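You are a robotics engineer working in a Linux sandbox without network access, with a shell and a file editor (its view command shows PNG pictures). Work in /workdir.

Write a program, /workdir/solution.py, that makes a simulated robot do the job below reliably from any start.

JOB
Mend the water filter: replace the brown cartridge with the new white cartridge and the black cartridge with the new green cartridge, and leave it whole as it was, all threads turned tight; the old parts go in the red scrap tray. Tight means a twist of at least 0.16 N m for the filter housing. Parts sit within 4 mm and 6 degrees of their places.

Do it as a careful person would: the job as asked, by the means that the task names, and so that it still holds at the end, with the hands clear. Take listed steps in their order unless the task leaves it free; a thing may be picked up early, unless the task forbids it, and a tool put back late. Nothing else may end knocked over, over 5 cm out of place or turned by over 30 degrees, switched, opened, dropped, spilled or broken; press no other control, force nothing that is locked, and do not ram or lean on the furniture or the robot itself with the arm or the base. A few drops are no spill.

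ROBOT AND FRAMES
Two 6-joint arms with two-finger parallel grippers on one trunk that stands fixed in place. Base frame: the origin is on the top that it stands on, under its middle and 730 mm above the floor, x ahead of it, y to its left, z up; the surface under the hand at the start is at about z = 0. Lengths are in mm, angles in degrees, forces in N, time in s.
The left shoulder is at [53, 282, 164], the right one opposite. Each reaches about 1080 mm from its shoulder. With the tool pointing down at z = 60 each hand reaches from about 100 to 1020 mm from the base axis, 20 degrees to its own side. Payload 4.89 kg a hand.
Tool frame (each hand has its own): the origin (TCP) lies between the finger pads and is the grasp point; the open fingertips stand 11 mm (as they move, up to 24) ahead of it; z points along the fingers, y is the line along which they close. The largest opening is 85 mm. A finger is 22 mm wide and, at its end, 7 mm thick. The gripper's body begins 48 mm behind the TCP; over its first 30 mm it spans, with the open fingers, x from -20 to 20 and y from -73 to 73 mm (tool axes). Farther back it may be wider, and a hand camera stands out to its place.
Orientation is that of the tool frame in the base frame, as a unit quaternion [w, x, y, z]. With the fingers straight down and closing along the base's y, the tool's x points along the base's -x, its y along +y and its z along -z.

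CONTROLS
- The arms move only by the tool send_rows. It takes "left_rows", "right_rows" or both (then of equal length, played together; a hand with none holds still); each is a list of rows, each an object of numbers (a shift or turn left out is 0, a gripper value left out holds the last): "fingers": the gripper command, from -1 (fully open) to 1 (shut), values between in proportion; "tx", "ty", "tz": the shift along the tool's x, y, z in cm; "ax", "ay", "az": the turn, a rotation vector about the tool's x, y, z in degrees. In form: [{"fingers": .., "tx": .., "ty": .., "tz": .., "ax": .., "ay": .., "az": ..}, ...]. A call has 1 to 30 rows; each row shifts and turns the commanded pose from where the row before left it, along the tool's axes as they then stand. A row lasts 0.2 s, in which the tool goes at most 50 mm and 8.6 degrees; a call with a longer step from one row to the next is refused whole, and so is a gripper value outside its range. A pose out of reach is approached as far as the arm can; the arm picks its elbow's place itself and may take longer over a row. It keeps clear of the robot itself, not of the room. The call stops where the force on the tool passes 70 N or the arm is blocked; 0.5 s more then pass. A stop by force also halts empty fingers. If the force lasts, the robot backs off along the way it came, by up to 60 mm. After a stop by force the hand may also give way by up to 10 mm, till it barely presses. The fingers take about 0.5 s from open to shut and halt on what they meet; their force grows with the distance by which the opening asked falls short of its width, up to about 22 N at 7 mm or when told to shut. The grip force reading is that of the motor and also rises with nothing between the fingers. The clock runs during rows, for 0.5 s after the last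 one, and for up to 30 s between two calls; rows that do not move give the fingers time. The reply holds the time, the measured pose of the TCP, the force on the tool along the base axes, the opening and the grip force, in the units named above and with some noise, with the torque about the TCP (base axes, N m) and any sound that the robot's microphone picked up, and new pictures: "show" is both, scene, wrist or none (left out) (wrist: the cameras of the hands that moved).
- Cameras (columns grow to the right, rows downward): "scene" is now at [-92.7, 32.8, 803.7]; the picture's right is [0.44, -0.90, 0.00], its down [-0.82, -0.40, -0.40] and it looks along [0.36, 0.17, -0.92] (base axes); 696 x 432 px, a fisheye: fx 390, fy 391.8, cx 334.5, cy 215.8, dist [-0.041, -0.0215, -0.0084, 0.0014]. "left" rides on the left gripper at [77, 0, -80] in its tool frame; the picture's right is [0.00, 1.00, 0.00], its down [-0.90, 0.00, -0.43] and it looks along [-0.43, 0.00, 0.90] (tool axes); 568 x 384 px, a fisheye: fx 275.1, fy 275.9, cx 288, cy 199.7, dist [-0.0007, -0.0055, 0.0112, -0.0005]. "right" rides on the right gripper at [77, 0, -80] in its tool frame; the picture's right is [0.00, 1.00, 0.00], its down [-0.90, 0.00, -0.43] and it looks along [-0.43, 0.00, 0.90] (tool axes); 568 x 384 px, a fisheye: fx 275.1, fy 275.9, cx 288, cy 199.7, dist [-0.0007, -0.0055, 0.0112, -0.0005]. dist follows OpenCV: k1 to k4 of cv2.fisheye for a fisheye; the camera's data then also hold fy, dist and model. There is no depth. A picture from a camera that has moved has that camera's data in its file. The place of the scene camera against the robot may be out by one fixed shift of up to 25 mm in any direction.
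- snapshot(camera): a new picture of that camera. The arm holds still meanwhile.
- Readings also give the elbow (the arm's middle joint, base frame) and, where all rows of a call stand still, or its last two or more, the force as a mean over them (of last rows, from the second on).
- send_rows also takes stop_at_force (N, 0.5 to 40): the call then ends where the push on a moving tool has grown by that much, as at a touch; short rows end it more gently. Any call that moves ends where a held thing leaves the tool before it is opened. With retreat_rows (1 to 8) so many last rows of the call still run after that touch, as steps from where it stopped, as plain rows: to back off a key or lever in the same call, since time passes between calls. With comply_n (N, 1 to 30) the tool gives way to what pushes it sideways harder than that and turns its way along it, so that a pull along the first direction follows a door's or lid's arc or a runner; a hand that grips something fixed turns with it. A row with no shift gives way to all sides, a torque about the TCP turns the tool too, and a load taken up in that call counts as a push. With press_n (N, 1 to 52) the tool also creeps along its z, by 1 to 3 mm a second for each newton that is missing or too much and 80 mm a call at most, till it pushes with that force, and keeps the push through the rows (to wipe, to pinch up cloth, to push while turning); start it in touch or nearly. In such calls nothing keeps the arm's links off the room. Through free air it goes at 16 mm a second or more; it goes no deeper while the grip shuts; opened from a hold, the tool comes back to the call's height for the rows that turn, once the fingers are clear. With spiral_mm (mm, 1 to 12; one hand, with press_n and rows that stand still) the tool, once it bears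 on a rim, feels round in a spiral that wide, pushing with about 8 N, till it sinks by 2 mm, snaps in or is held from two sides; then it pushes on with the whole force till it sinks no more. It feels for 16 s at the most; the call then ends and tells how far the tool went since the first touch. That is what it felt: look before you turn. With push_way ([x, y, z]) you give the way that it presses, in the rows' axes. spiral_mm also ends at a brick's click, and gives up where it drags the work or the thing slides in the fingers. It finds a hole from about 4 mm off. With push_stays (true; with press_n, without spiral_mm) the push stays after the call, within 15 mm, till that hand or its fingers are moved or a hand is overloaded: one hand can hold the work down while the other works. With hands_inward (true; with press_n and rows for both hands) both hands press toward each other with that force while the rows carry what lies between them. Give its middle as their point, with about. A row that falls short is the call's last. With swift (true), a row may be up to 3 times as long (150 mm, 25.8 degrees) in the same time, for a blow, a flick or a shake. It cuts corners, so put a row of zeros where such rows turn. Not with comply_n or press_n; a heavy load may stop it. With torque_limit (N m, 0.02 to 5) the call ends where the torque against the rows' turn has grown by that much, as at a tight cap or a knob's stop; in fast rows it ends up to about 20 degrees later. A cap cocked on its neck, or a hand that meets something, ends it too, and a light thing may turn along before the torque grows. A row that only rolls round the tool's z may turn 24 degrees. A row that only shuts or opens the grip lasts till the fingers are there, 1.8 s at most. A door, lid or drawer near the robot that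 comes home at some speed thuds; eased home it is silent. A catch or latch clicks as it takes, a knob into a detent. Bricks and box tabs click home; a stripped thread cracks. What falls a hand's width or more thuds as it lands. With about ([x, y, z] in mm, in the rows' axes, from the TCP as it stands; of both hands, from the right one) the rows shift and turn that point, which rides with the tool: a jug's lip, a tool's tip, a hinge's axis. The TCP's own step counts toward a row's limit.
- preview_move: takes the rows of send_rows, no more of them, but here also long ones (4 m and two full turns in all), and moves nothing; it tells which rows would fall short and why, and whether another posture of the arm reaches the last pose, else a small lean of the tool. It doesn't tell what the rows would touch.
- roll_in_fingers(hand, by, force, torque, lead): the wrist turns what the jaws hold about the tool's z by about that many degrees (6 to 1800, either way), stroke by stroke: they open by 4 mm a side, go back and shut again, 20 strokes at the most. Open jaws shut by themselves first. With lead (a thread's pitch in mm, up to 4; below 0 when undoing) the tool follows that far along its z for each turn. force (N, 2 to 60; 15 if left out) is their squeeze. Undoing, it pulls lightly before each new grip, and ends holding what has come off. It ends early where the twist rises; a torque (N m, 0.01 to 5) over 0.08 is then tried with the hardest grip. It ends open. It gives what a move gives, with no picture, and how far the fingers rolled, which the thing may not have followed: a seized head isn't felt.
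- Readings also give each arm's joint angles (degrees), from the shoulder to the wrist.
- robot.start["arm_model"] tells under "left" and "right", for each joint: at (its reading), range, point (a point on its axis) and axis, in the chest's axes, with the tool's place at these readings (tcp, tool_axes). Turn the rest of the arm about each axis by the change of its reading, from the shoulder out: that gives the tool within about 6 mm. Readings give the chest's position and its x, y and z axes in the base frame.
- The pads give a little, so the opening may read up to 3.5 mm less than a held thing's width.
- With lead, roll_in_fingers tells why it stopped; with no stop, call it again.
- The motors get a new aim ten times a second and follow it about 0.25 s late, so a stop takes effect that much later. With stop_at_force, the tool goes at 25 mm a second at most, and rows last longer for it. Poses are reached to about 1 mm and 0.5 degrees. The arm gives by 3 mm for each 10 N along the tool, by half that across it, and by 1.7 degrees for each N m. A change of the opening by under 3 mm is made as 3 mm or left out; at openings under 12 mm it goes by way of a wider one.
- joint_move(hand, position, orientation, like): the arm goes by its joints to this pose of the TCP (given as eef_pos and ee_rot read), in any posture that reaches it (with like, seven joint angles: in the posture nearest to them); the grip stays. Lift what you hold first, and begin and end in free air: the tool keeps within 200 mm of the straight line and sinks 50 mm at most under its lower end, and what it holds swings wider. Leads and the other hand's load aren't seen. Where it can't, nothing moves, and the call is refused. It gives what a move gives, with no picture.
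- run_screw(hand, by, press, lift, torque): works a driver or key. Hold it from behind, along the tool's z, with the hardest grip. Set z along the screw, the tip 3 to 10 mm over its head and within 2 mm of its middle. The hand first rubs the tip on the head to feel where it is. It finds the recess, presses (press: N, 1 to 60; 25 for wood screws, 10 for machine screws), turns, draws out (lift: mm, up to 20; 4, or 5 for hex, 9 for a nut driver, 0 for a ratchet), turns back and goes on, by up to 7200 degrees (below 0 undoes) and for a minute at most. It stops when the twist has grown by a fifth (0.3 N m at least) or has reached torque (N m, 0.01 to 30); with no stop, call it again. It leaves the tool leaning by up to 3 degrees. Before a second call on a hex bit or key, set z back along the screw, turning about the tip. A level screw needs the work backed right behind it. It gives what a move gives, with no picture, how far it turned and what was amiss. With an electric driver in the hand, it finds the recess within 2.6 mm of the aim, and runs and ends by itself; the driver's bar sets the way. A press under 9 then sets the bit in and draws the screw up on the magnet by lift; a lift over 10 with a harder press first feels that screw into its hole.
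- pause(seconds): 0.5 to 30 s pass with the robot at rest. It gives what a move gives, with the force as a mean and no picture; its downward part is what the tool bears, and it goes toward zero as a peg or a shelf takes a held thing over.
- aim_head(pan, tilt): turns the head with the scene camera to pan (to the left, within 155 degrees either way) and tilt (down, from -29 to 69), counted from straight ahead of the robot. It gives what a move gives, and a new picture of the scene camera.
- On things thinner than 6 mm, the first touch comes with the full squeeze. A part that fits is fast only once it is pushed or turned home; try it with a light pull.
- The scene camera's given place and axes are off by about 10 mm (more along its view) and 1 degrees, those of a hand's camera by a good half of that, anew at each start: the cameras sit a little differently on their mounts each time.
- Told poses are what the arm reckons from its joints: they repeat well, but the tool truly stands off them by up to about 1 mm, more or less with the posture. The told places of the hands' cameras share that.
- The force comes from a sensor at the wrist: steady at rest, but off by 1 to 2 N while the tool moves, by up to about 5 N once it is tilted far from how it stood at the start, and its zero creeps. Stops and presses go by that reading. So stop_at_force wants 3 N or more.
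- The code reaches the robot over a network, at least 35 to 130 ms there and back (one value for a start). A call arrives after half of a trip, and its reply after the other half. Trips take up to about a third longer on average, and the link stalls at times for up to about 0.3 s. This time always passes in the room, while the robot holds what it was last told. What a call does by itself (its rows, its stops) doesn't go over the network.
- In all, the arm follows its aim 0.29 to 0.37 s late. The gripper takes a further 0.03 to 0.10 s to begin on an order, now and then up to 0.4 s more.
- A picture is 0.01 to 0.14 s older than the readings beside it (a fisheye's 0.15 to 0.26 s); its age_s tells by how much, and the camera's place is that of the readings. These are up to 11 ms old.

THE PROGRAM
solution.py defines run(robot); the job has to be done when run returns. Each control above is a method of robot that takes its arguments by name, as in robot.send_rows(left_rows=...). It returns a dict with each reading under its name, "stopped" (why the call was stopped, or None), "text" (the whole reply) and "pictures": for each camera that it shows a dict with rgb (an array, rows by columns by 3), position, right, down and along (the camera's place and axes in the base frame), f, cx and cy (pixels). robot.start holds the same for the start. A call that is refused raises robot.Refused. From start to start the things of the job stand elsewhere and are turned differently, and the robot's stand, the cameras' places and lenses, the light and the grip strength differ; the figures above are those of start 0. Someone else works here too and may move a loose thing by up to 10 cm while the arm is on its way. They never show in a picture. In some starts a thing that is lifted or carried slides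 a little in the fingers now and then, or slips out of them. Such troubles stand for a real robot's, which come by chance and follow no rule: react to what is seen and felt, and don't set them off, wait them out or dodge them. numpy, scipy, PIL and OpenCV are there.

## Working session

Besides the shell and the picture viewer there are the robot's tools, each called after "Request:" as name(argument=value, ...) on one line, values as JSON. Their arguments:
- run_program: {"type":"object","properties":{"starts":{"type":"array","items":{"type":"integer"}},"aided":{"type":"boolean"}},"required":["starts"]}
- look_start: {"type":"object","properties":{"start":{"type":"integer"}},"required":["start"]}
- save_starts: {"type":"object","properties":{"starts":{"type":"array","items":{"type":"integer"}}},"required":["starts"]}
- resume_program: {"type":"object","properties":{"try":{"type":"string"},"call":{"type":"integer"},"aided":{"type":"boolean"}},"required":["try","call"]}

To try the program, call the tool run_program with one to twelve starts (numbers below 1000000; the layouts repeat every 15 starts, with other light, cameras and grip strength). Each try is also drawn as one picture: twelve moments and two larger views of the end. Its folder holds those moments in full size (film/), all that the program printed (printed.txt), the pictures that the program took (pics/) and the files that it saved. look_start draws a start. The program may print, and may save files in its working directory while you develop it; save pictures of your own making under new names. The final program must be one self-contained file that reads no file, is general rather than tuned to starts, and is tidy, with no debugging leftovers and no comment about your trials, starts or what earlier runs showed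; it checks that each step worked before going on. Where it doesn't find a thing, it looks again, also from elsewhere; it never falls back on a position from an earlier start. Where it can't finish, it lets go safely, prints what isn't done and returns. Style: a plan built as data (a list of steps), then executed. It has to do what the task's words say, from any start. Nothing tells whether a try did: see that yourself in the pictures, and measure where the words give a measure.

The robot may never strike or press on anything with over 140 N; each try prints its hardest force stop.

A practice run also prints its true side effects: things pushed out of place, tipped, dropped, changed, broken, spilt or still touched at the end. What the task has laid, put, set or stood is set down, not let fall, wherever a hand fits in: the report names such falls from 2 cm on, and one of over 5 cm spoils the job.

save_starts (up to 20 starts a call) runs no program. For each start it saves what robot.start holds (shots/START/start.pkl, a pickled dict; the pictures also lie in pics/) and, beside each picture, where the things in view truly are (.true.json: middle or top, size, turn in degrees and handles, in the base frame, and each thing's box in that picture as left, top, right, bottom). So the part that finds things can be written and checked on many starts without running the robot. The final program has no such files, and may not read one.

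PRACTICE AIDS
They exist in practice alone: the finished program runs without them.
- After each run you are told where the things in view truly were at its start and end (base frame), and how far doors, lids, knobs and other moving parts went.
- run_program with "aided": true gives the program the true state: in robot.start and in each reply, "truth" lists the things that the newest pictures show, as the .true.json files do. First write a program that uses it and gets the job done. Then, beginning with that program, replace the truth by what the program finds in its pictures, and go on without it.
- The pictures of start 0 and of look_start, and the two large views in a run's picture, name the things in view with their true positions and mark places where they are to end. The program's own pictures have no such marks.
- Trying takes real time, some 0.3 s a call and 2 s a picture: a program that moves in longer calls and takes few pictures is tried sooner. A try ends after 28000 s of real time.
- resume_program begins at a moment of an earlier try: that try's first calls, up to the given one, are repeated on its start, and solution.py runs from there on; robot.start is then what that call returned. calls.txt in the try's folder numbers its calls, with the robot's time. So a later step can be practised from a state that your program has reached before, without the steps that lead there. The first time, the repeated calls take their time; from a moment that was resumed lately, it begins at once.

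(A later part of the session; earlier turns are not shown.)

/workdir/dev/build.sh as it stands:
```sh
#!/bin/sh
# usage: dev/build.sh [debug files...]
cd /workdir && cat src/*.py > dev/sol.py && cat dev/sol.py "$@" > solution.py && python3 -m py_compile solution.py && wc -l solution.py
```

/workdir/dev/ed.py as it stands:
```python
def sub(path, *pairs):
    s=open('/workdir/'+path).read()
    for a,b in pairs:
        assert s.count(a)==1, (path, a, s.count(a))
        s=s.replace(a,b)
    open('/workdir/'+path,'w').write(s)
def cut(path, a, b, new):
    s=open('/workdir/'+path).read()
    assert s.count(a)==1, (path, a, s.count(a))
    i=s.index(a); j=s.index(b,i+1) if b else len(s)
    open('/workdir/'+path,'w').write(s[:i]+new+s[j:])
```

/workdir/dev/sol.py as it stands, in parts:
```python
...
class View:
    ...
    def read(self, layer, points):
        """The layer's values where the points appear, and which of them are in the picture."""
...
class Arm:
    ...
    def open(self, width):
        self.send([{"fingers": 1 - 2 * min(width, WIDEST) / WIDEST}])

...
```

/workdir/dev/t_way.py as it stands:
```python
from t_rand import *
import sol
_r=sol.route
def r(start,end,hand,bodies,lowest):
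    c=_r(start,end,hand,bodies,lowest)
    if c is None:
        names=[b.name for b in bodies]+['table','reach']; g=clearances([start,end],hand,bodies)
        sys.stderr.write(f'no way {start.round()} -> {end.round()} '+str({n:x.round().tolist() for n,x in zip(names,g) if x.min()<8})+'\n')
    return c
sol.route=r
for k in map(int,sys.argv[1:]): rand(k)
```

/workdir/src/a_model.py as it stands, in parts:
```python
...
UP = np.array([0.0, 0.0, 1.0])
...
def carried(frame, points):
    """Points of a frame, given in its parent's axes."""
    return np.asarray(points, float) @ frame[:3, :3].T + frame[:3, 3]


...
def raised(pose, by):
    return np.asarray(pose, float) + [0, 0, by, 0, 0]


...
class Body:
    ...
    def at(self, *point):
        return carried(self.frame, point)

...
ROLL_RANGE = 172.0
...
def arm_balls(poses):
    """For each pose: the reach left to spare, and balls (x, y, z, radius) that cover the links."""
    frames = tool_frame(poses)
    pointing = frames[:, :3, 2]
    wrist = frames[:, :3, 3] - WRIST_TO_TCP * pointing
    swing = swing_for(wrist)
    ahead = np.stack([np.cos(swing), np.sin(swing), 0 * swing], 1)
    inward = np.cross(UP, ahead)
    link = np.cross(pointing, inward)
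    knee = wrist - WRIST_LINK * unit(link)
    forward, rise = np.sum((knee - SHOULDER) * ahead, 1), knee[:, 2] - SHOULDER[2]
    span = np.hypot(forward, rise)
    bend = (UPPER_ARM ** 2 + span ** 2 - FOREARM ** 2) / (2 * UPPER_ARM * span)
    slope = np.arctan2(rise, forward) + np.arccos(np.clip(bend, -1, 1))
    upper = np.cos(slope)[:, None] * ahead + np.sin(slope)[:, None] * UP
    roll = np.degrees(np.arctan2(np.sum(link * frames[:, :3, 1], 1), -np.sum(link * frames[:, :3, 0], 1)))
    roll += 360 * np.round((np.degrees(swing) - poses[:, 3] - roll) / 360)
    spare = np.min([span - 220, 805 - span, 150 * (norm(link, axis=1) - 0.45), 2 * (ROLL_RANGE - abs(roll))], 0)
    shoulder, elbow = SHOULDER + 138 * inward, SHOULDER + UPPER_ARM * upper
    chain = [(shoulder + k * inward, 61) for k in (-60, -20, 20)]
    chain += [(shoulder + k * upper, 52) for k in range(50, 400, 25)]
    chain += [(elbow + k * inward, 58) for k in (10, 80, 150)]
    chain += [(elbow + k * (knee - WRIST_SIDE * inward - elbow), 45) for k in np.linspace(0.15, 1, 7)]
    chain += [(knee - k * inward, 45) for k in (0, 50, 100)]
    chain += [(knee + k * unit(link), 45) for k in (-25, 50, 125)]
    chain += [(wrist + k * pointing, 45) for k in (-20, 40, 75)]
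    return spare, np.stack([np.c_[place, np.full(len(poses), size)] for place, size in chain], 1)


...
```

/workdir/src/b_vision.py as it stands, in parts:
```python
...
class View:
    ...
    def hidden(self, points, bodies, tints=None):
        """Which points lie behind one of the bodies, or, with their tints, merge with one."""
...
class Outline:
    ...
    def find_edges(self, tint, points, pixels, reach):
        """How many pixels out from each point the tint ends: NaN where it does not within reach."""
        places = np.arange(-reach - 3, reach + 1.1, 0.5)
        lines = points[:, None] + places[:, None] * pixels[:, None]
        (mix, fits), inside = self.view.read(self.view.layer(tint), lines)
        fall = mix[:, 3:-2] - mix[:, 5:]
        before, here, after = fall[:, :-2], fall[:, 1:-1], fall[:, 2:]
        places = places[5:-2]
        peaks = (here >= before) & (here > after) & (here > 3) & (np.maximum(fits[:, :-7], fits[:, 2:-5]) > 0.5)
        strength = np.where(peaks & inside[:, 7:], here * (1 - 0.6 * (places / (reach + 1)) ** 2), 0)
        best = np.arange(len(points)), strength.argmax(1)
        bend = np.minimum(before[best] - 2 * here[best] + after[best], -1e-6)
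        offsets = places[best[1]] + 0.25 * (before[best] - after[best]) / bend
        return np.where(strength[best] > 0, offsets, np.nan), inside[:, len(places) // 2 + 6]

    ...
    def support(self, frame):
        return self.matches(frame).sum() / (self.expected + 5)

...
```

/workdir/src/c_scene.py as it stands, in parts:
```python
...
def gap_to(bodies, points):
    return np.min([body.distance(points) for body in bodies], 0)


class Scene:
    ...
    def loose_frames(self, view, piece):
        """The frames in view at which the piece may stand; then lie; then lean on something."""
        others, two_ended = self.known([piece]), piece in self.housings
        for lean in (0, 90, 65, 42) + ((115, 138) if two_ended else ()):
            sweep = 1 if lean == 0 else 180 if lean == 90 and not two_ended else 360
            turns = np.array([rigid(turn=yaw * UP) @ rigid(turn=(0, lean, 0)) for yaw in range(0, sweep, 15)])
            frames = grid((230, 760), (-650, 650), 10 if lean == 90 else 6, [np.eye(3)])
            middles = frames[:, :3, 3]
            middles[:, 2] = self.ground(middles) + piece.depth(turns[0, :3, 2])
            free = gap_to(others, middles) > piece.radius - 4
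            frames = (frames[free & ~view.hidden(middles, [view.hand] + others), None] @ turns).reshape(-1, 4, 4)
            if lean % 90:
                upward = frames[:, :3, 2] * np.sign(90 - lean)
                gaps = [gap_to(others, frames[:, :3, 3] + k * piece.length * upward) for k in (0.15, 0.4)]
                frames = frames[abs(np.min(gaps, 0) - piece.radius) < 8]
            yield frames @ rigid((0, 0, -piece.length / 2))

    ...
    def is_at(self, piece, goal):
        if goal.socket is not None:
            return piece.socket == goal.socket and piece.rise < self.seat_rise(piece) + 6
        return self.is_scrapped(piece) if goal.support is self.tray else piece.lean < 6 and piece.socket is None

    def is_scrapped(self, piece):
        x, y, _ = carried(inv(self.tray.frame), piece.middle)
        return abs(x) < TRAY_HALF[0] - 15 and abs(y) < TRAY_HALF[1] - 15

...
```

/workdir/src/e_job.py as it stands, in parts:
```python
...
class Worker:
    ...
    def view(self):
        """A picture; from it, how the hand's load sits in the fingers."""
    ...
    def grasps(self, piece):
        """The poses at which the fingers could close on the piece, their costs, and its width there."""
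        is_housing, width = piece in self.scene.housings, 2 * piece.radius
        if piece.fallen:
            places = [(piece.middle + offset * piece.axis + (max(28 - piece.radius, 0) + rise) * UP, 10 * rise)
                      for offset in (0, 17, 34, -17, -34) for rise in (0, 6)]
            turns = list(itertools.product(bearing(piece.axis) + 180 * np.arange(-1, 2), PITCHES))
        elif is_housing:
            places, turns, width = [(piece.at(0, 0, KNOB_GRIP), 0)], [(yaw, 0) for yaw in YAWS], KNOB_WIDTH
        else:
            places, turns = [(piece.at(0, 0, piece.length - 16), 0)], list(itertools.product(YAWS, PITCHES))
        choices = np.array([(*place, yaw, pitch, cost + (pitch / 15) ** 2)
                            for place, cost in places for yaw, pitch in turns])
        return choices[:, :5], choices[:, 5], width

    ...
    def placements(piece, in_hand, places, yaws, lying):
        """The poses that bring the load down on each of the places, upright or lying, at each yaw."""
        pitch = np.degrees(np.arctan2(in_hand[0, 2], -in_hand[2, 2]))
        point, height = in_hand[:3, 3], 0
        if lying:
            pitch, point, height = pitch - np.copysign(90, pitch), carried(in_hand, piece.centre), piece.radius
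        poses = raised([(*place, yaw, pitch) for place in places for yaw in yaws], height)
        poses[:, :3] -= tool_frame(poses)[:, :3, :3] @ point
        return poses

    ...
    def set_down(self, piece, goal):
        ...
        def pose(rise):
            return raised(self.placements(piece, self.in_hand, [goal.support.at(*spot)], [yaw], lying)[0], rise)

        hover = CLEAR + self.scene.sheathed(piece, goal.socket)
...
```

```bash
cd /workdir; awk 'length>110{print FILENAME":"FNR": "length}' src/*.py; python3 - <<'E'
import re,ast,collections
s=open('/workdir/dev/sol.py').read()
t=ast.parse(s)
names=set()
for n in ast.walk(t):
    if isinstance(n,(ast.FunctionDef,ast.ClassDef)): names.add(n.name)
    if isinstance(n,ast.Name) and isinstance(n.ctx,ast.Store): names.add(n.id)
    if isinstance(n,ast.Attribute) and isinstance(n.ctx,ast.Store): names.add(n.attr)
    if isinstance(n,ast.arg): names.add(n.arg)
    if isinstance(n,ast.alias): names.add(n.asname or n.name)
for n in sorted(names):
    c=len(re.findall(r'\b'+re.escape(n)+r'\b',s))
    if c<2: print('unused',n)
E
cut -c1-200 /tmp/r1.txt | tail -n +14; python3 -c "import pyflakes" ; cat dev/debug.py
```

```text
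src/a_model.py:373: 112
src/b_vision.py:123: 112
src/c_scene.py:127: 113
src/c_scene.py:251: 112
src/e_job.py:136: 111
src/e_job.py:153: 111
src/e_job.py:249: 112
27 12 ok   high 97 {}  8s
29 14 FAIL unscrew the housing of the bro: there is no room to take the housing 1 and set it down housing 1 lies at [ 576. -130.] 267  high 0 {}  0s


# ---- debugging (not part of the final program)
import time as _time, traceback as _tb
np.set_printoptions(suppress=True, precision=1, linewidth=220)
_LOG = open("log.txt", "w", buffering=1)
_S = {"calls": 0, "depth": 0}
def _log(*a): print("  " * _S["depth"] + " ".join(str(x) for x in a), file=_LOG)
def _short(a):
    if isinstance(a, Body): return a.name
    if isinstance(a, np.ndarray): return str(a) if a.size < 8 else "[..]"
    if isinstance(a, (float, np.floating)): return "%.1f" % a
    if isinstance(a, tuple) and not isinstance(a, Goal): return "(" + ", ".join(map(_short, a)) + ")"
    return str(a) if isinstance(a, (str, int, bool, np.bool_, type(None))) else type(a).__name__
def _wrap(cls, name, after=False):
    f = getattr(cls, name)
    def g(self, *a, **k):
        if not after: _log(name.upper(), *map(_short, a))
        _S["depth"] += 1; t = _time.process_time()
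        try: r = f(self, *a, **k)
        except Exception as e:
            _S["depth"] -= 1; _log("!!", name, type(e).__name__, e); raise
        _S["depth"] -= 1
        if after: _log(name, *map(_short, a), "->", _short(r), "cpu %.1f" % (_time.process_time() - t))
        return r
    setattr(cls, name, g)
for _n in ("travel", "find", "approach", "grip", "release", "lift", "set_down", "lower", "back_off", "bring", "slide_leaflet"): _wrap(Worker, _n)
for _n in ("best_grasp",): _wrap(Worker, _n, True)
for _n in ("reach_knob", "pulls_free", "run_down", "pull_up", "let_go_safely"): _wrap(Job, _n)
for _n in ("search", "calibrate"): _wrap(Scene, _n, True)
_send = Arm.send
def _dsend(self, rows, **o):
    _send(self, rows, **o); r = self.reply; _S["reply"] = r
    ex = [x for x in r["text"].split("\n") if not x.startswith(("left_", "right_", "chest", "head pan", "clock")) and "joints allow" not in x and x != r["stopped"]]
    _S["calls"] += 1
    if not (ex or r["stopped"] or o or len(rows) > 2 or "fingers" in rows[0] or abs(self.twist) > 0.1 or norm(self.force) > 3): return
    if o.get("show") and not ex: return _log("> t%.1f" % r["clock"], "picture", pose_of(self.frame))
    _log("> t%.1f" % r["clock"], len(rows), o or "", pose_of(self.frame), "F", self.force, "T %.3f" % self.twist, "w", self.opening, (r["stopped"] or "").split(";")[0].replace("(right hand)", "").replace("the force on the tool changed by as much as was asked", "touch")[:150], ex or "")
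Arm.send = _dsend
def _err(thing):
    names = {"filter": "water filter base", "scrap tray": "red scrap tray", "leaflet": "filter leaflet"}
    n = "filter housing" if thing.name.startswith("housing") else names.get(thing.name, thing.name)
    T = [t for t in _S.get("reply", {}).get("truth") or [] if t["name"] == n and "centre" in t]
    if not T: return ""
    if thing.name == "leaflet": return "err %s yaw %s" % ((thing.middle - T[0]["centre"])[:2], T[0]["yaw"])
    m = thing.at(0, 21, 63) if thing.name == "filter" else thing.middle
    t = min(T, key=lambda t: norm(m - t["centre"]))
    return "err %s tilt %s" % ((m - t["centre"])[:3 if isinstance(thing, Piece) else 2], t["tilt"]) + (" yaw %s" % t["yaw"] if thing.name == "filter" else "")
_fit = fit
def fit(view, body, *a, **k):
    o = _fit(view, body, *a, **k); _S["fit"] = "n%d s%.2f" % (o.expected, o.support(body.frame)); return o
def _seen(name):
    f = getattr(Scene, name)
    def g(self, view, thing, *a, **k):
        was = thing.middle; _S["fit"] = ""
        if name == "track_held":
            o = Outline(view, *self.stand_in(thing), 2.5); s0 = " (still n%d s%.2f)" % (o.expected, o.support(thing.frame))
        r = f(self, view, thing, *a, **k)
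        if name == "track_held": _S["fit"] += s0
        if name != "track" or r is False or (r and (not a or norm(thing.middle - was) > 0)):
            _log(name, thing.name, r, _S["fit"], thing.middle, "d", thing.middle - was, _err(thing), "lean %.1f rise %.1f" % (thing.lean, thing.rise) if isinstance(thing, Piece) else "yaw %.1f" % bearing(thing.frame[:3, 0]))
        return r
    setattr(Scene, name, g)
for _n in ("track", "confirm", "track_held"): _seen(_n)
def _step(title, f):
    def g(job, *a):
        _log("=====", title, "t", job.arm.reply["clock"], "cpu %.0f" % _time.process_time()); _S["job"] = job
        r = f(job, *a)
        if f.__name__ == "survey": _log("mount", job.scene.mount.round(2).tolist(), job.sockets, [(t.name, t.middle) for t in job.scene.known()])
        return r
    return g
PLAN = [(t, _step(t, f), *a) for t, f, *a in PLAN]
import pickle as _pk
_V = []
_view = Worker.view
def _dview(self):
    try: return _view(self)
    finally:
        r = self.arm.reply
        _V.append(dict(t=r["clock"], told=r["pictures"]["right"]["position"], tool=self.arm.frame, opening=self.arm.opening, mount=self.scene.mount, truth=r.get("truth"), held=self.held and self.held.name,
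                       things={t.name: (t.frame.copy(), getattr(t, "socket", None), getattr(t, "rise", 0)) for t in self.scene.known()}))
Worker.view = _dview
_run = run
def run(robot):
    try: _run(robot)
    except Exception: _log(_tb.format_exc()); raise
    finally: _pk.dump(_V, open("views.pkl", "wb"))
    _log("END cpu %.0f" % _time.process_time())Traceback (most recent call last):
  File "<string>", line 1, in <module>
    import pyflakes
ModuleNotFoundError: No module named 'pyflakes'
```

```bash
cd /workdir; python3 - <<'E'
import sys; sys.path.insert(0,'dev')
from ed import *
sub('src/a_model.py',("""    spare = np.min([span - 220, 805 - span, 150 * (norm(link, axis=1) - 0.45), 2 * (ROLL_RANGE - abs(roll))], 0)
""","""    spare = np.min([span - 220, 805 - span, 150 * (norm(link, axis=1) - 0.45),
                    2 * (ROLL_RANGE - abs(roll))], 0)
"""))
sub('src/b_vision.py',("""        peaks = (here >= before) & (here > after) & (here > 3) & (np.maximum(fits[:, :-7], fits[:, 2:-5]) > 0.5)
""","""        tinted = np.maximum(fits[:, :-7], fits[:, 2:-5]) > 0.5
        peaks = tinted & (here >= before) & (here > after) & (here > 3)
"""))
sub('src/c_scene.py',("""            free = gap_to(others, middles) > piece.radius - 4
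            frames = (frames[free & ~view.hidden(middles, [view.hand] + others), None] @ turns).reshape(-1, 4, 4)
""","""            free = (gap_to(others, middles) > piece.radius - 4) & ~view.hidden(middles, [view.hand] + others)
            frames = (frames[free, None] @ turns).reshape(-1, 4, 4)
"""),
("""        return self.is_scrapped(piece) if goal.support is self.tray else piece.lean < 6 and piece.socket is None
""","""        if goal.support is self.tray:
            return self.is_scrapped(piece)
        return piece.lean < 6 and piece.socket is None
"""))
sub('src/e_job.py',("""            places = [(piece.middle + offset * piece.axis + (max(28 - piece.radius, 0) + rise) * UP, 10 * rise)
                      for offset in (0, 17, 34, -17, -34) for rise in (0, 6)]
""","""            middle = piece.middle + max(28 - piece.radius, 0) * UP
            places = [(middle + offset * piece.axis + rise * UP, 10 * rise)
                      for offset in (0, 17, 34, -17, -34) for rise in (0, 6)]
"""),
("""            pitch, point, height = pitch - np.copysign(90, pitch), carried(in_hand, piece.centre), piece.radius
""","""            pitch -= np.copysign(90, pitch)
            point, height = carried(in_hand, piece.centre), piece.radius
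"""),
("""            return raised(self.placements(piece, self.in_hand, [goal.support.at(*spot)], [yaw], lying)[0], rise)
""","""            place = goal.support.at(*spot) + rise * UP
            return self.placements(piece, self.in_hand, [place], [yaw], lying)[0]
"""))
E
awk 'length>110{print FILENAME":"FNR": "length}' src/*.py; cut -c1-200 /tmp/r1.txt | tail -n +16; pgrep -af t_rand
```

```text
31 1 ok   high 97 {}  8s
7942 timeout 560 python3 t_rand.py 1 50 2
```

```bash
cd /workdir; kill 7946; dev/build.sh dev/debug.py; cd dev; python3 t_sim.py 3 8 | cut -c1-200; python3 t_way.py 83 | cut -c1-200
```

```text
1771 solution.py
3 ok [616.0, -319.0] [380.0, -140.0] [(60, 'white', [[406.0, -311.0]]), -60] high 124 {'scrap tray': (9, 'put the black cart')}  7s
8 ok [579.0, -297.0] [571.0, -33.0] [] high 97 {'scrap tray': (9, 'put the black cart')}  8s
83 8 ok housing 2 lies at [ 483. -312.] 272  high 97 {'housing 2': (0, 'put the housing ov')}  53s
```

Request:
run_program(starts=[110,111,112,113,114,115,116,117,118,119,120,121])

```text
start 110: the program ran to its end; ended at 680 s after 397 calls; force stops 0; side effects: none; picture: runs/028_start110/film.png
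truly, at the start (base frame, mm): white cartridge middle [593.0, -82.0, 60.0], turned 15.0 degrees; green cartridge middle [485.0, -206.0, 60.0], turned -151.0 degrees; pink cartridge middle [475.0, 125.0, 96.0], turned 90.0 degrees; filter housing middle [475.0, -55.0, 111.0], turned 90.0 degrees; filter housing middle [475.0, 35.0, 111.0], turned 90.0 degrees; filter housing middle [475.0, 125.0, 111.0], turned 90.0 degrees; brown cartridge middle [475.0, -55.0, 96.0], turned 90.0 degrees; black cartridge middle [475.0, 35.0, 96.0], turned 90.0 degrees; purifier scrap top [475.0, 370.0, 16.0], turned 90.0 degrees; red scrap tray middle [475.0, 370.0, 30.0], turned 90.0 degrees; water filter base middle [475.0, 56.0, 75.0], turned 90.0 degrees; grey board middle [475.0, 55.0, 10.0], turned 90.0 degrees
truly, at the end (base frame, mm): white cartridge middle [473.0, -57.0, 96.0], turned 15.0 degrees; green cartridge middle [474.0, 34.0, 96.0], turned -106.0 degrees; pink cartridge middle [475.0, 123.0, 96.0], turned 90.0 degrees; filter housing middle [474.0, -57.0, 111.0], turned -163.0 degrees; filter housing middle [474.0, 33.0, 111.0], turned -163.0 degrees; filter housing middle [475.0, 123.0, 111.0], turned 90.0 degrees; brown cartridge middle [434.0, 359.0, 64.0], turned 16.0 degrees; black cartridge middle [409.0, 412.0, 64.0], turned -73.0 degrees; purifier scrap top [475.0, 369.0, 16.0], turned 90.0 degrees; water filter base middle [474.0, 55.0, 75.0], turned 90.0 degrees; filter leaflet middle [178.0, 17.0, 133.0], turned 86.0 degrees; grey board middle [475.0, 54.0, 10.0], turned 90.0 degrees
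The filter is mended.

start 111: the program ran to its end; ended at 717 s after 393 calls; force stops 0; side effects: none; picture: runs/028_start111/film.png
truly, at the start (base frame, mm): white cartridge middle [516.0, -449.0, 60.0], turned -37.0 degrees; green cartridge middle [612.0, -255.0, 60.0], turned -143.0 degrees; pink cartridge middle [475.0, 25.0, 96.0], turned 90.0 degrees; filter housing middle [475.0, -155.0, 111.0], turned 90.0 degrees; filter housing middle [475.0, -65.0, 111.0], turned 90.0 degrees; filter housing middle [475.0, 25.0, 111.0], turned 90.0 degrees; brown cartridge middle [475.0, -155.0, 96.0], turned 90.0 degrees; black cartridge middle [475.0, -65.0, 96.0], turned 90.0 degrees; purifier scrap top [475.0, 270.0, 16.0], turned 90.0 degrees; water filter base middle [475.0, -44.0, 75.0], turned 90.0 degrees; red scrap tray middle [475.0, 270.0, 30.0], turned 90.0 degrees; grey board middle [475.0, -45.0, 10.0], turned 90.0 degrees; filter leaflet middle [175.0, -78.0, 133.0], turned 87.0 degrees
truly, at the end (base frame, mm): white cartridge middle [472.0, -155.0, 96.0], turned -127.0 degrees; green cartridge middle [473.0, -65.0, 96.0], turned 172.0 degrees; pink cartridge middle [474.0, 25.0, 96.0], turned 89.0 degrees; filter housing middle [472.0, -155.0, 111.0], turned -162.0 degrees; filter housing middle [473.0, -65.0, 111.0], turned -161.0 degrees; filter housing middle [474.0, 25.0, 111.0], turned 89.0 degrees; brown cartridge middle [436.0, 257.0, 64.0], turned 89.0 degrees; black cartridge middle [515.0, 257.0, 64.0], turned 148.0 degrees; purifier scrap top [475.0, 270.0, 16.0], turned 90.0 degrees; water filter base middle [473.0, -44.0, 75.0], turned 89.0 degrees; grey board middle [475.0, -45.0, 10.0], turned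 90.0 degrees; filter leaflet middle [168.0, -75.0, 133.0], turned 86.0 degrees; red scrap tray middle [475.0, 270.0, 30.0], turned 90.0 degrees
The filter is mended.

start 112: the program ran to its end; ended at 673 s after 388 calls; force stops 0; side effects: none; picture: runs/028_start112/film.png
truly, at the start (base frame, mm): white cartridge middle [532.0, -321.0, 60.0], turned -67.0 degrees; green cartridge middle [432.0, -267.0, 60.0], turned -22.0 degrees; pink cartridge middle [475.0, 25.0, 96.0], turned 90.0 degrees; filter housing middle [475.0, -155.0, 111.0], turned 90.0 degrees; filter housing middle [475.0, -65.0, 111.0], turned 90.0 degrees; filter housing middle [475.0, 25.0, 111.0], turned 90.0 degrees; brown cartridge middle [475.0, -155.0, 96.0], turned 90.0 degrees; black cartridge middle [475.0, -65.0, 96.0], turned 90.0 degrees; purifier scrap top [475.0, 270.0, 16.0], turned 90.0 degrees; red scrap tray middle [475.0, 270.0, 30.0], turned 90.0 degrees; water filter base middle [475.0, -43.0, 75.0], turned 90.0 degrees; grey board middle [475.0, -45.0, 10.0], turned 90.0 degrees; filter leaflet middle [198.0, -106.0, 133.0], turned 89.0 degrees
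truly, at the end (base frame, mm): white cartridge middle [471.0, -155.0, 96.0], turned 38.0 degrees; green cartridge middle [473.0, -66.0, 96.0], turned -37.0 degrees; pink cartridge middle [474.0, 25.0, 96.0], turned 89.0 degrees; filter housing middle [472.0, -155.0, 111.0], turned -147.0 degrees; filter housing middle [473.0, -65.0, 111.0], turned -162.0 degrees; filter housing middle [474.0, 25.0, 111.0], turned 89.0 degrees; brown cartridge middle [461.0, 257.0, 64.0], turned 90.0 degrees; black cartridge middle [542.0, 229.0, 64.0], turned 164.0 degrees; purifier scrap top [475.0, 270.0, 16.0], turned 90.0 degrees; water filter base middle [473.0, -44.0, 75.0], turned 89.0 degrees; filter leaflet middle [198.0, -106.0, 133.0], turned 89.0 degrees; grey board middle [475.0, -45.0, 10.0], turned 90.0 degrees; red scrap tray middle [475.0, 270.0, 30.0], turned 90.0 degrees
The filter is mended.

start 113: the program ran to its end; ended at 677 s after 401 calls; force stops 0; side effects: none; picture: runs/028_start113/film.png
truly, at the start (base frame, mm): white cartridge middle [579.0, -297.0, 60.0], turned -145.0 degrees; green cartridge middle [571.0, -33.0, 60.0], turned -9.0 degrees; pink cartridge middle [475.0, 25.0, 96.0], turned 90.0 degrees; filter housing middle [475.0, -155.0, 111.0], turned 90.0 degrees; filter housing middle [475.0, -65.0, 111.0], turned 90.0 degrees; filter housing middle [475.0, 25.0, 111.0], turned 90.0 degrees; brown cartridge middle [475.0, -155.0, 96.0], turned 90.0 degrees; black cartridge middle [475.0, -65.0, 96.0], turned 90.0 degrees; purifier scrap top [475.0, 270.0, 16.0], turned 90.0 degrees; red scrap tray middle [475.0, 270.0, 30.0], turned 90.0 degrees; water filter base middle [475.0, -43.0, 75.0], turned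 90.0 degrees; grey board middle [475.0, -45.0, 10.0], turned 90.0 degrees
truly, at the end (base frame, mm): white cartridge middle [474.0, -156.0, 96.0], turned -10.0 degrees; green cartridge middle [475.0, -66.0, 96.0], turned -54.0 degrees; pink cartridge middle [475.0, 25.0, 96.0], turned 90.0 degrees; filter housing middle [474.0, -155.0, 111.0], turned -168.0 degrees; filter housing middle [474.0, -65.0, 111.0], turned -165.0 degrees; filter housing middle [475.0, 25.0, 111.0], turned 90.0 degrees; brown cartridge middle [460.0, 257.0, 64.0], turned 90.0 degrees; black cartridge middle [540.0, 230.0, 64.0], turned 134.0 degrees; purifier scrap top [475.0, 270.0, 16.0], turned 90.0 degrees; water filter base middle [474.0, -44.0, 75.0], turned 90.0 degrees; filter leaflet middle [187.0, -35.0, 133.0], turned 91.0 degrees; grey board middle [475.0, -45.0, 10.0], turned 90.0 degrees; red scrap tray middle [475.0, 270.0, 30.0], turned 90.0 degrees
The filter is mended.

start 114: the program ran to its end; ended at 668 s after 384 calls; force stops 0; side effects: none; picture: runs/028_start114/film.png
truly, at the start (base frame, mm): white cartridge middle [534.0, -398.0, 60.0], turned -76.0 degrees; green cartridge middle [573.0, -114.0, 60.0], turned 133.0 degrees; pink cartridge middle [475.0, 75.0, 96.0], turned 90.0 degrees; filter housing middle [475.0, -105.0, 111.0], turned 90.0 degrees; filter housing middle [475.0, -15.0, 111.0], turned 90.0 degrees; filter housing middle [475.0, 75.0, 111.0], turned 90.0 degrees; brown cartridge middle [475.0, -105.0, 96.0], turned 90.0 degrees; black cartridge middle [475.0, -15.0, 96.0], turned 90.0 degrees; purifier scrap top [475.0, 320.0, 16.0], turned 90.0 degrees; red scrap tray middle [475.0, 320.0, 30.0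], turned 90.0 degrees; water filter base middle [475.0, 6.0, 75.0], turned 90.0 degrees; filter leaflet middle [174.0, 107.0, 133.0], turned 92.0 degrees; grey board middle [475.0, 5.0, 10.0], turned 90.0 degrees
truly, at the end (base frame, mm): white cartridge middle [475.0, -108.0, 96.0], turned -76.0 degrees; green cartridge middle [475.0, -18.0, 96.0], turned 103.0 degrees; pink cartridge middle [476.0, 73.0, 96.0], turned 89.0 degrees; filter housing middle [475.0, -107.0, 111.0], turned -163.0 degrees; filter housing middle [475.0, -17.0, 111.0], turned -163.0 degrees; filter housing middle [476.0, 73.0, 111.0], turned 90.0 degrees; brown cartridge middle [460.0, 305.0, 64.0], turned 89.0 degrees; black cartridge middle [541.0, 276.0, 64.0], turned -180.0 degrees; purifier scrap top [475.0, 320.0, 16.0], turned 90.0 degrees; water filter base middle [475.0, 4.0, 75.0], turned 90.0 degrees; filter leaflet middle [175.0, 107.0, 133.0], turned 92.0 degrees; grey board middle [475.0, 5.0, 10.0], turned 90.0 degrees
The filter is mended.

start 115: the program ran to its end; ended at 699 s after 401 calls; force stops 0; side effects: none; picture: runs/028_start115/film.png
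truly, at the start (base frame, mm): white cartridge middle [435.0, -245.0, 60.0], turned 93.0 degrees; green cartridge middle [438.0, -183.0, 60.0], turned -15.0 degrees; pink cartridge middle [475.0, 125.0, 96.0], turned 90.0 degrees; filter housing middle [475.0, -55.0, 111.0], turned 90.0 degrees; filter housing middle [475.0, 35.0, 111.0], turned 90.0 degrees; filter housing middle [475.0, 125.0, 111.0], turned 90.0 degrees; brown cartridge middle [475.0, -55.0, 96.0], turned 90.0 degrees; black cartridge middle [475.0, 35.0, 96.0], turned 90.0 degrees; purifier scrap top [475.0, 370.0, 16.0], turned 90.0 degrees; water filter base middle [475.0, 56.0, 75.0], turned 90.0 degrees; red scrap tray middle [475.0, 370.0, 30.0], turned 90.0 degrees; grey board middle [475.0, 55.0, 10.0], turned 90.0 degrees
truly, at the end (base frame, mm): white cartridge middle [474.0, -55.0, 96.0], turned 93.0 degrees; green cartridge middle [475.0, 34.0, 96.0], turned 29.0 degrees; pink cartridge middle [475.0, 124.0, 96.0], turned 90.0 degrees; filter housing middle [474.0, -56.0, 111.0], turned -155.0 degrees; filter housing middle [474.0, 34.0, 111.0], turned -167.0 degrees; filter housing middle [475.0, 124.0, 111.0], turned 90.0 degrees; brown cartridge middle [435.0, 359.0, 64.0], turned 45.0 degrees; black cartridge middle [515.0, 329.0, 64.0], turned 46.0 degrees; purifier scrap top [475.0, 370.0, 16.0], turned 90.0 degrees; water filter base middle [474.0, 56.0, 75.0], turned 90.0 degrees; filter leaflet middle [174.0, -16.0, 133.0], turned 85.0 degrees; grey board middle [475.0, 55.0, 10.0], turned 90.0 degrees
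The filter is mended.

start 116: the program ran to its end; ended at 694 s after 406 calls; force stops 0; side effects: none; picture: runs/028_start116/film.png
truly, at the start (base frame, mm): white cartridge middle [608.0, -323.0, 60.0], turned 166.0 degrees; green cartridge middle [462.0, -192.0, 60.0], turned 125.0 degrees; pink cartridge middle [475.0, 125.0, 96.0], turned 90.0 degrees; filter housing middle [475.0, -55.0, 111.0], turned 90.0 degrees; filter housing middle [475.0, 35.0, 111.0], turned 90.0 degrees; filter housing middle [475.0, 125.0, 111.0], turned 90.0 degrees; brown cartridge middle [475.0, -55.0, 96.0], turned 90.0 degrees; black cartridge middle [475.0, 35.0, 96.0], turned 90.0 degrees; purifier scrap top [475.0, 370.0, 16.0], turned 90.0 degrees; water filter base middle [475.0, 56.0, 75.0], turned 90.0 degrees; grey board middle [475.0, 55.0, 10.0], turned 90.0 degrees; red scrap tray middle [475.0, 370.0, 30.0], turned 90.0 degrees; filter leaflet middle [186.0, -31.0, 133.0], turned 87.0 degrees
truly, at the end (base frame, mm): white cartridge middle [474.0, -57.0, 96.0], turned -135.0 degrees; green cartridge middle [475.0, 33.0, 96.0], turned 155.0 degrees; pink cartridge middle [475.0, 124.0, 96.0], turned 90.0 degrees; filter housing middle [474.0, -56.0, 111.0], turned -164.0 degrees; filter housing middle [475.0, 34.0, 111.0], turned -164.0 degrees; filter housing middle [475.0, 124.0, 111.0], turned 90.0 degrees; brown cartridge middle [435.0, 360.0, 64.0], turned 16.0 degrees; black cartridge middle [515.0, 331.0, 64.0], turned 75.0 degrees; purifier scrap top [475.0, 370.0, 16.0], turned 90.0 degrees; water filter base middle [475.0, 55.0, 75.0], turned 90.0 degrees; filter leaflet middle [186.0, -29.0, 133.0], turned 87.0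 degrees; grey board middle [475.0, 55.0, 10.0], turned 90.0 degrees
The filter is mended.

start 117: the program ran to its end; ended at 655 s after 404 calls; force stops 0; side effects: none; picture: runs/028_start117/film.png
truly, at the start (base frame, mm): white cartridge middle [514.0, -208.0, 60.0], turned 58.0 degrees; green cartridge middle [379.0, 93.0, 60.0], turned -61.0 degrees; pink cartridge middle [475.0, 125.0, 96.0], turned 90.0 degrees; filter housing middle [475.0, -55.0, 111.0], turned 90.0 degrees; filter housing middle [475.0, 35.0, 111.0], turned 90.0 degrees; filter housing middle [475.0, 125.0, 111.0], turned 90.0 degrees; brown cartridge middle [475.0, -55.0, 96.0], turned 90.0 degrees; black cartridge middle [475.0, 35.0, 96.0], turned 90.0 degrees; purifier scrap top [475.0, 370.0, 16.0], turned 90.0 degrees; red scrap tray middle [475.0, 370.0, 30.0], turned 90.0 degrees; water filter base middle [475.0, 56.0, 75.0], turned 90.0 degrees; grey board middle [475.0, 55.0, 10.0], turned 90.0 degrees; filter leaflet middle [184.0, -51.0, 133.0], turned 94.0 degrees
truly, at the end (base frame, mm): white cartridge middle [473.0, -57.0, 96.0], turned 59.0 degrees; green cartridge middle [474.0, 33.0, 96.0], turned -100.0 degrees; pink cartridge middle [475.0, 124.0, 96.0], turned 90.0 degrees; filter housing middle [473.0, -56.0, 111.0], turned -156.0 degrees; filter housing middle [474.0, 34.0, 111.0], turned -147.0 degrees; filter housing middle [474.0, 124.0, 111.0], turned 90.0 degrees; brown cartridge middle [465.0, 356.0, 64.0], turned 15.0 degrees; black cartridge middle [410.0, 415.0, 64.0], turned -60.0 degrees; purifier scrap top [475.0, 370.0, 16.0], turned 90.0 degrees; water filter base middle [474.0, 55.0, 75.0], turned 90.0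 degrees; grey board middle [475.0, 55.0, 10.0], turned 90.0 degrees; filter leaflet middle [184.0, -51.0, 133.0], turned 94.0 degrees
Trying again: the housing 1 slipped out of the fingers
Trying again: the housing 1 slipped out of the fingers
The filter is mended.

start 118: the program ran to its end; ended at 650 s after 389 calls; force stops 0; side effects: none; picture: runs/028_start118/film.png
truly, at the start (base frame, mm): white cartridge middle [501.0, -241.0, 60.0], turned -36.0 degrees; green cartridge middle [591.0, -228.0, 60.0], turned 135.0 degrees; pink cartridge middle [475.0, 125.0, 96.0], turned 90.0 degrees; filter housing middle [475.0, -55.0, 111.0], turned 90.0 degrees; filter housing middle [475.0, 35.0, 111.0], turned 90.0 degrees; filter housing middle [475.0, 125.0, 111.0], turned 90.0 degrees; brown cartridge middle [475.0, -55.0, 96.0], turned 90.0 degrees; black cartridge middle [475.0, 35.0, 96.0], turned 90.0 degrees; purifier scrap top [475.0, 370.0, 16.0], turned 90.0 degrees; red scrap tray middle [475.0, 370.0, 30.0], turned 90.0 degrees; water filter base middle [475.0, 56.0, 75.0], turned 90.0 degrees; grey board middle [475.0, 55.0, 10.0], turned 90.0 degrees
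truly, at the end (base frame, mm): white cartridge middle [473.0, -56.0, 96.0], turned -7.0 degrees; green cartridge middle [475.0, 34.0, 96.0], turned 90.0 degrees; pink cartridge middle [475.0, 124.0, 96.0], turned 90.0 degrees; filter housing middle [474.0, -56.0, 111.0], turned -147.0 degrees; filter housing middle [474.0, 34.0, 111.0], turned -147.0 degrees; filter housing middle [475.0, 124.0, 111.0], turned 90.0 degrees; brown cartridge middle [437.0, 355.0, 64.0], turned -15.0 degrees; black cartridge middle [491.0, 327.0, 64.0], turned -150.0 degrees; purifier scrap top [475.0, 370.0, 16.0], turned 90.0 degrees; water filter base middle [474.0, 55.0, 75.0], turned 90.0 degrees; filter leaflet middle [174.0, 5.0, 133.0], turned 88.0 degrees; grey board middle [475.0, 55.0, 10.0], turned 90.0 degrees
The filter is mended.

start 119: the program ran to its end; ended at 753 s after 456 calls; force stops 0; side effects: none; picture: runs/028_start119/film.png
truly, at the start (base frame, mm): white cartridge middle [386.0, -202.0, 60.0], turned -4.0 degrees; green cartridge middle [606.0, -414.0, 60.0], turned 89.0 degrees; pink cartridge middle [475.0, 25.0, 96.0], turned 90.0 degrees; filter housing middle [475.0, -155.0, 111.0], turned 90.0 degrees; filter housing middle [475.0, -65.0, 111.0], turned 90.0 degrees; filter housing middle [475.0, 25.0, 111.0], turned 90.0 degrees; brown cartridge middle [475.0, -155.0, 96.0], turned 90.0 degrees; black cartridge middle [475.0, -65.0, 96.0], turned 90.0 degrees; purifier scrap top [475.0, 270.0, 16.0], turned 90.0 degrees; red scrap tray middle [475.0, 270.0, 30.0], turned 90.0 degrees; water filter base middle [475.0, -44.0, 75.0], turned 90.0 degrees; grey board middle [475.0, -45.0, 10.0], turned 90.0 degrees
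truly, at the end (base frame, mm): white cartridge middle [474.0, -155.0, 96.0], turned -19.0 degrees; green cartridge middle [474.0, -66.0, 96.0], turned 149.0 degrees; pink cartridge middle [474.0, 25.0, 96.0], turned 90.0 degrees; filter housing middle [474.0, -155.0, 111.0], turned -160.0 degrees; filter housing middle [474.0, -65.0, 111.0], turned 113.0 degrees; filter housing middle [474.0, 25.0, 111.0], turned 90.0 degrees; brown cartridge middle [461.0, 258.0, 64.0], turned 85.0 degrees; black cartridge middle [542.0, 230.0, 64.0], turned 129.0 degrees; purifier scrap top [475.0, 270.0, 16.0], turned 90.0 degrees; water filter base middle [474.0, -44.0, 75.0], turned 90.0 degrees; filter leaflet middle [182.0, -38.0, 133.0], turned 95.0 degrees; grey board middle [475.0, -45.0, 10.0], turned 90.0 degrees; red scrap tray middle [475.0, 270.0, 30.0], turned 90.0 degrees
Trying again: the housing 1 slipped out of the fingers
Trying again: the housing 2 slipped out of the fingers
The filter is mended.

start 120: the program ran to its end; ended at 647 s after 390 calls; force stops 0; side effects: none; picture: runs/028_start120/film.png
truly, at the start (base frame, mm): white cartridge middle [592.0, -331.0, 60.0], turned -174.0 degrees; green cartridge middle [461.0, -173.0, 60.0], turned -120.0 degrees; pink cartridge middle [475.0, 125.0, 96.0], turned 90.0 degrees; filter housing middle [475.0, -55.0, 111.0], turned 90.0 degrees; filter housing middle [475.0, 35.0, 111.0], turned 90.0 degrees; filter housing middle [475.0, 125.0, 111.0], turned 90.0 degrees; brown cartridge middle [475.0, -55.0, 96.0], turned 90.0 degrees; black cartridge middle [475.0, 35.0, 96.0], turned 90.0 degrees; purifier scrap top [475.0, 370.0, 16.0], turned 90.0 degrees; red scrap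 tray middle [475.0, 370.0, 30.0], turned 90.0 degrees; water filter base middle [475.0, 56.0, 75.0], turned 90.0 degrees; grey board middle [475.0, 55.0, 10.0], turned 90.0 degrees
truly, at the end (base frame, mm): white cartridge middle [474.0, -57.0, 96.0], turned 171.0 degrees; green cartridge middle [474.0, 34.0, 96.0], turned -120.0 degrees; pink cartridge middle [475.0, 124.0, 96.0], turned 90.0 degrees; filter housing middle [474.0, -56.0, 111.0], turned -164.0 degrees; filter housing middle [474.0, 34.0, 111.0], turned -164.0 degrees; filter housing middle [475.0, 124.0, 111.0], turned 90.0 degrees; brown cartridge middle [437.0, 355.0, 64.0], turned 91.0 degrees; black cartridge middle [543.0, 328.0, 64.0], turned -60.0 degrees; purifier scrap top [475.0, 370.0, 16.0], turned 90.0 degrees; water filter base middle [474.0, 55.0, 75.0], turned 90.0 degrees; filter leaflet middle [192.0, 130.0, 133.0], turned 88.0 degrees; grey board middle [475.0, 55.0, 10.0], turned 90.0 degrees
The filter is mended.

start 121: the program ran to its end; ended at 654 s after 392 calls; force stops 0; side effects: none; picture: runs/028_start121/film.png
truly, at the start (base frame, mm): white cartridge middle [510.0, -181.0, 60.0], turned -112.0 degrees; green cartridge middle [445.0, -237.0, 60.0], turned 92.0 degrees; pink cartridge middle [475.0, 125.0, 96.0], turned 90.0 degrees; filter housing middle [475.0, -55.0, 111.0], turned 90.0 degrees; filter housing middle [475.0, 35.0, 111.0], turned 90.0 degrees; filter housing middle [475.0, 125.0, 111.0], turned 90.0 degrees; brown cartridge middle [475.0, -55.0, 96.0], turned 90.0 degrees; black cartridge middle [475.0, 35.0, 96.0], turned 90.0 degrees; purifier scrap top [475.0, 370.0, 16.0], turned 90.0 degrees; water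 filter base middle [475.0, 56.0, 75.0], turned 90.0 degrees; red scrap tray middle [475.0, 370.0, 30.0], turned 90.0 degrees; grey board middle [475.0, 55.0, 10.0], turned 90.0 degrees; filter leaflet middle [197.0, -82.0, 133.0], turned 90.0 degrees
truly, at the end (base frame, mm): white cartridge middle [473.0, -56.0, 96.0], turned -117.0 degrees; green cartridge middle [475.0, 34.0, 96.0], turned 93.0 degrees; pink cartridge middle [475.0, 124.0, 96.0], turned 90.0 degrees; filter housing middle [473.0, -56.0, 111.0], turned -164.0 degrees; filter housing middle [474.0, 34.0, 111.0], turned -147.0 degrees; filter housing middle [474.0, 124.0, 111.0], turned 90.0 degrees; brown cartridge middle [463.0, 355.0, 64.0], turned 15.0 degrees; black cartridge middle [409.0, 412.0, 64.0], turned -57.0 degrees; purifier scrap top [475.0, 370.0, 16.0], turned 90.0 degrees; water filter base middle [474.0, 56.0, 75.0], turned 90.0 degrees; grey board middle [475.0, 55.0, 10.0], turned 90.0 degrees; filter leaflet middle [197.0, -82.0, 133.0], turned 90.0 degrees
truly, parts that move: herb spinner crank turns from 0 (shut) to 360 (open) degrees: -0 at the start, -0 to -0 on the way, -0 at the end
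The filter is mended.
```

```bash
cd /workdir/runs; for s in 110 113 115 118 119; do grep -o "('leaflet', array([^)]*)" 028_start$s/log.txt | head -1; grep -n "leaflet" 028_start$s/log.txt | grep -v mount | cut -c1-140 | head -5; done; grep -n -B14 -A26 "slipped" 028_start117/log.txt | cut -c1-190 | head -120
```

```text
('leaflet', array([179.2,  16.9,   0. ])
4:FIND leaflet
6:  search View leaflet -> True cpu 0.6
30:search View leaflet -> True cpu 0.4
548:===== put the leaflet back if it was slid aside t 676.1 cpu 28
549:FIND leaflet
('leaflet', array([188. , -35.9,   0. ])
4:FIND leaflet
6:  search View leaflet -> True cpu 0.4
30:search View leaflet -> True cpu 0.3
551:===== put the leaflet back if it was slid aside t 672.5 cpu 32
552:FIND leaflet
('leaflet', array([174.2, -15.9,   0. ])
4:FIND leaflet
6:  search View leaflet -> True cpu 0.4
30:search View leaflet -> True cpu 0.3
567:===== put the leaflet back if it was slid aside t 695.1 cpu 37
568:FIND leaflet
('leaflet', array([174. ,   6.3,   0. ])
4:FIND leaflet
6:  search View leaflet -> True cpu 0.4
30:search View leaflet -> True cpu 0.3
541:===== put the leaflet back if it was slid aside t 645.9 cpu 26
542:FIND leaflet
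('leaflet', array([181.6, -41.5,   0. ])
4:FIND leaflet
6:  search View leaflet -> True cpu 0.2
30:search View leaflet -> True cpu 0.3
468:    FIND leaflet
470:      search View leaflet -> True cpu 0.4
180-  APPROACH housing 1 [ 402.8 -206.   144.5   60.     0. ] 43.0
181-    > t196.9 1  [474.8 -53.9 184.3  60.   -0. ] F [-0.3 -0.4  0.2] T -0.010 w 63.2  
182-    TRAVEL [ 402.8 -206.   199.5   60.     0. ]
183-      > t198.6 5  [ 402.2 -205.5  199.9   60.    -0.3] F [ 0.  -0.1  0.1] T -0.020 w 63.2  
184-      > t199.5 1 {'stop_at_force': 4.0} [ 402.4 -205.3  199.8   60.     0. ] F [ 0.3  0.  -0.3] T -0.040 w 63.2  
185-    > t200.6 picture [ 402.4 -205.3  199.8   60.     0. ]
186-    confirm housing 1 True n100 s0.90 [ 402.9 -207.6   75. ] d [ 0.1 -1.5  0. ]  lean 0.0 rise -36.0
187-    > t204.6 10 {'stop_at_force': 4.0} [ 403.  -207.5  144.7   60.     0. ] F [-0.2 -0.1  1. ] T -0.010 w 63.2  
188-    > t205.7 picture [ 403.  -207.5  144.8   60.     0. ]
189-    confirm housing 1 True n108 s0.82 [ 403.2 -207.4   75. ] d [0.3 0.2 0. ]  lean 0.0 rise -36.0
190-  GRIP housing 1 43.0
191-    > t208.4 1  [ 402.9 -207.6  145.1   60.1    0. ] F [-0.3  0.   1.1] T -0.010 w 42.9  
192-  LIFT housing 1
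193-    > t209.8 4  [ 403.1 -207.3  173.3   60.1   -0.1] F [-0.6 -0.1  0.2] T -0.040 w 0.0 stopped in row 4 : the held thing left the tool 
194:  !! lift Setback the housing 1 slipped out of the fingers
195-  BACK_OFF
196-    RELEASE
197-      > t212.2 1  [ 403.2 -207.2  173.2   60.1    0. ] F [-0.2  0.  -0.6] T -0.040 w 63.7  
198-    > t213.8 5  [ 402.7 -207.4  228.8   60.1   -0.1] F [-0.1 -0.1  0.1] T -0.030 w 63.7  
199-  FIND housing 1
200-    > t214.9 picture [ 402.8 -207.4  228.5   60.1    0. ]
201-    search View housing 1 -> True cpu 0.4
202-  best_grasp housing 1 Goal -> ([ 401.9 -207.6  144.5   60.     0. ], 43.0) cpu 0.0
203-  APPROACH housing 1 [ 401.9 -207.6  144.5   60.     0. ] 43.0
204-    > t216.2 1  [ 402.8 -207.4  228.5   60.1    0. ] F [ 0.  -0.1 -0.1] T -0.040 w 63.7  
205-    TRAVEL [ 401.9 -207.6  199.5   60.     0. ]
206-      > t218.0 1 {'stop_at_force': 4.0} [ 402.  -207.9  200.2   60.1   -0.1] F [0.2 0.  0.7] T -0.010 w 63.7  
207-    > t219.0 picture [ 402.  -207.9  200.2   60.1   -0.1]
208-    confirm housing 1 True n101 s0.92 [ 402.3 -207.4   75. ] d [0.4 0.1 0. ]  lean 0.0 rise -36.0
209-    > t223.1 10 {'stop_at_force': 4.0} [ 402.6 -207.7  145.2   60.1    0. ] F [-0.1  0.1  0.7] T -0.010 w 63.7  
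210-    > t224.2 picture [ 402.6 -207.7  145.3   60.1    0. ]
211-    confirm housing 1 True n109 s0.80 [ 402.2 -207.5   75. ] d [-0.1 -0.1  0. ]  lean 0.0 rise -36.0
212-  GRIP housing 1 43.0
213-    > t226.9 1  [ 402.5 -207.7  145.7   60.1    0. ] F [-0.7 -0.1  3.6] T -0.010 w 42.4  
214-  LIFT housing 1
215-    > t228.2 4  [ 402.1 -207.6  172.8   60.1   -0.1] F [-0.4  0.1  0.8] T -0.040 w 0.0 stopped in row 4 : the held thing left the tool 
216:  !! lift Setback the housing 1 slipped out of the fingers
217-  BACK_OFF
218-    RELEASE
219-      > t230.6 1  [ 402.2 -207.6  172.7   60.1   -0.1] F [-0.1  0.1  0.3] T -0.050 w 62.4  
220-    > t232.2 5  [ 401.6 -207.9  227.9   60.1   -0.2] F [-0.4  0.  -0.1] T -0.040 w 62.4  
221-  FIND housing 1
222-    > t233.3 picture [ 401.7 -208.   227.8   60.1   -0.1]
223-    search View housing 1 -> True cpu 0.4
224-  best_grasp housing 1 Goal -> ([ 402.6 -208.4  144.5   60.     0. ], 43.0) cpu 0.0
225-  APPROACH housing 1 [ 402.6 -208.4  144.5   60.     0. ] 43.0
226-    > t234.8 1  [ 401.7 -208.   227.8   60.1   -0.1] F [-0.1 -0.1 -0.3] T -0.030 w 62.4  
227-    TRAVEL [ 402.6 -208.4  199.5   60.     0. ]
228-      > t236.5 1 {'stop_at_force': 4.0} [ 402.5 -208.5  199.8   60.1   -0.1] F [-0.2  0.   0.5] T -0.020 w 62.4  
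229-    > t237.6 picture [ 402.5 -208.5  199.8   60.1   -0.1]
230-    confirm housing 1 True n102 s0.92 [ 402.5 -208.1   75. ] d [-0.1  0.3  0. ]  lean 0.0 rise -36.0
231-    > t241.5 10 {'stop_at_force': 4.0} [ 402.3 -208.   145.    60.1   -0.1] F [-0.2  0.3  0.5] T -0.020 w 62.4  
232-    > t242.6 picture [ 402.4 -208.   145.1   60.1   -0.1]
233-    confirm housing 1 True n109 s0.83 [ 402.5 -208.3   75. ] d [ 0.  -0.2  0. ]  lean 0.0 rise -36.0
234-  GRIP housing 1 43.0
235-    > t245.6 1  [ 402.5 -208.1  145.4   60.1   -0.1] F [-0.1 -0.8  3.3] T 0.000 w 41.6  
236-  LIFT housing 1
237-    > t247.2 4  [ 401.9 -208.2  172.7   60.1   -0.1] F [-0.3 -0.1 -0.8] T -0.030 w 41.6  
238-    > t248.2 picture [ 402.  -208.1  172.7   60.1   -0.1]
239-    track_held housing 1 None n78 s0.77 (still n79 s0.74) [ 402.  -208.3  102.3] d [0. 0. 0.]  lean 0.0 rise -36.0
240-  SET_DOWN housing 1 Goal
241-    TRAVEL [475.1 -53.8 304.4  60.   -0.1]
242-      > t249.7 3  [ 368.1 -184.8  192.3   60.1   -0.1] F [-0.5  0.  -0.7] T -0.030 w 41.6  
```

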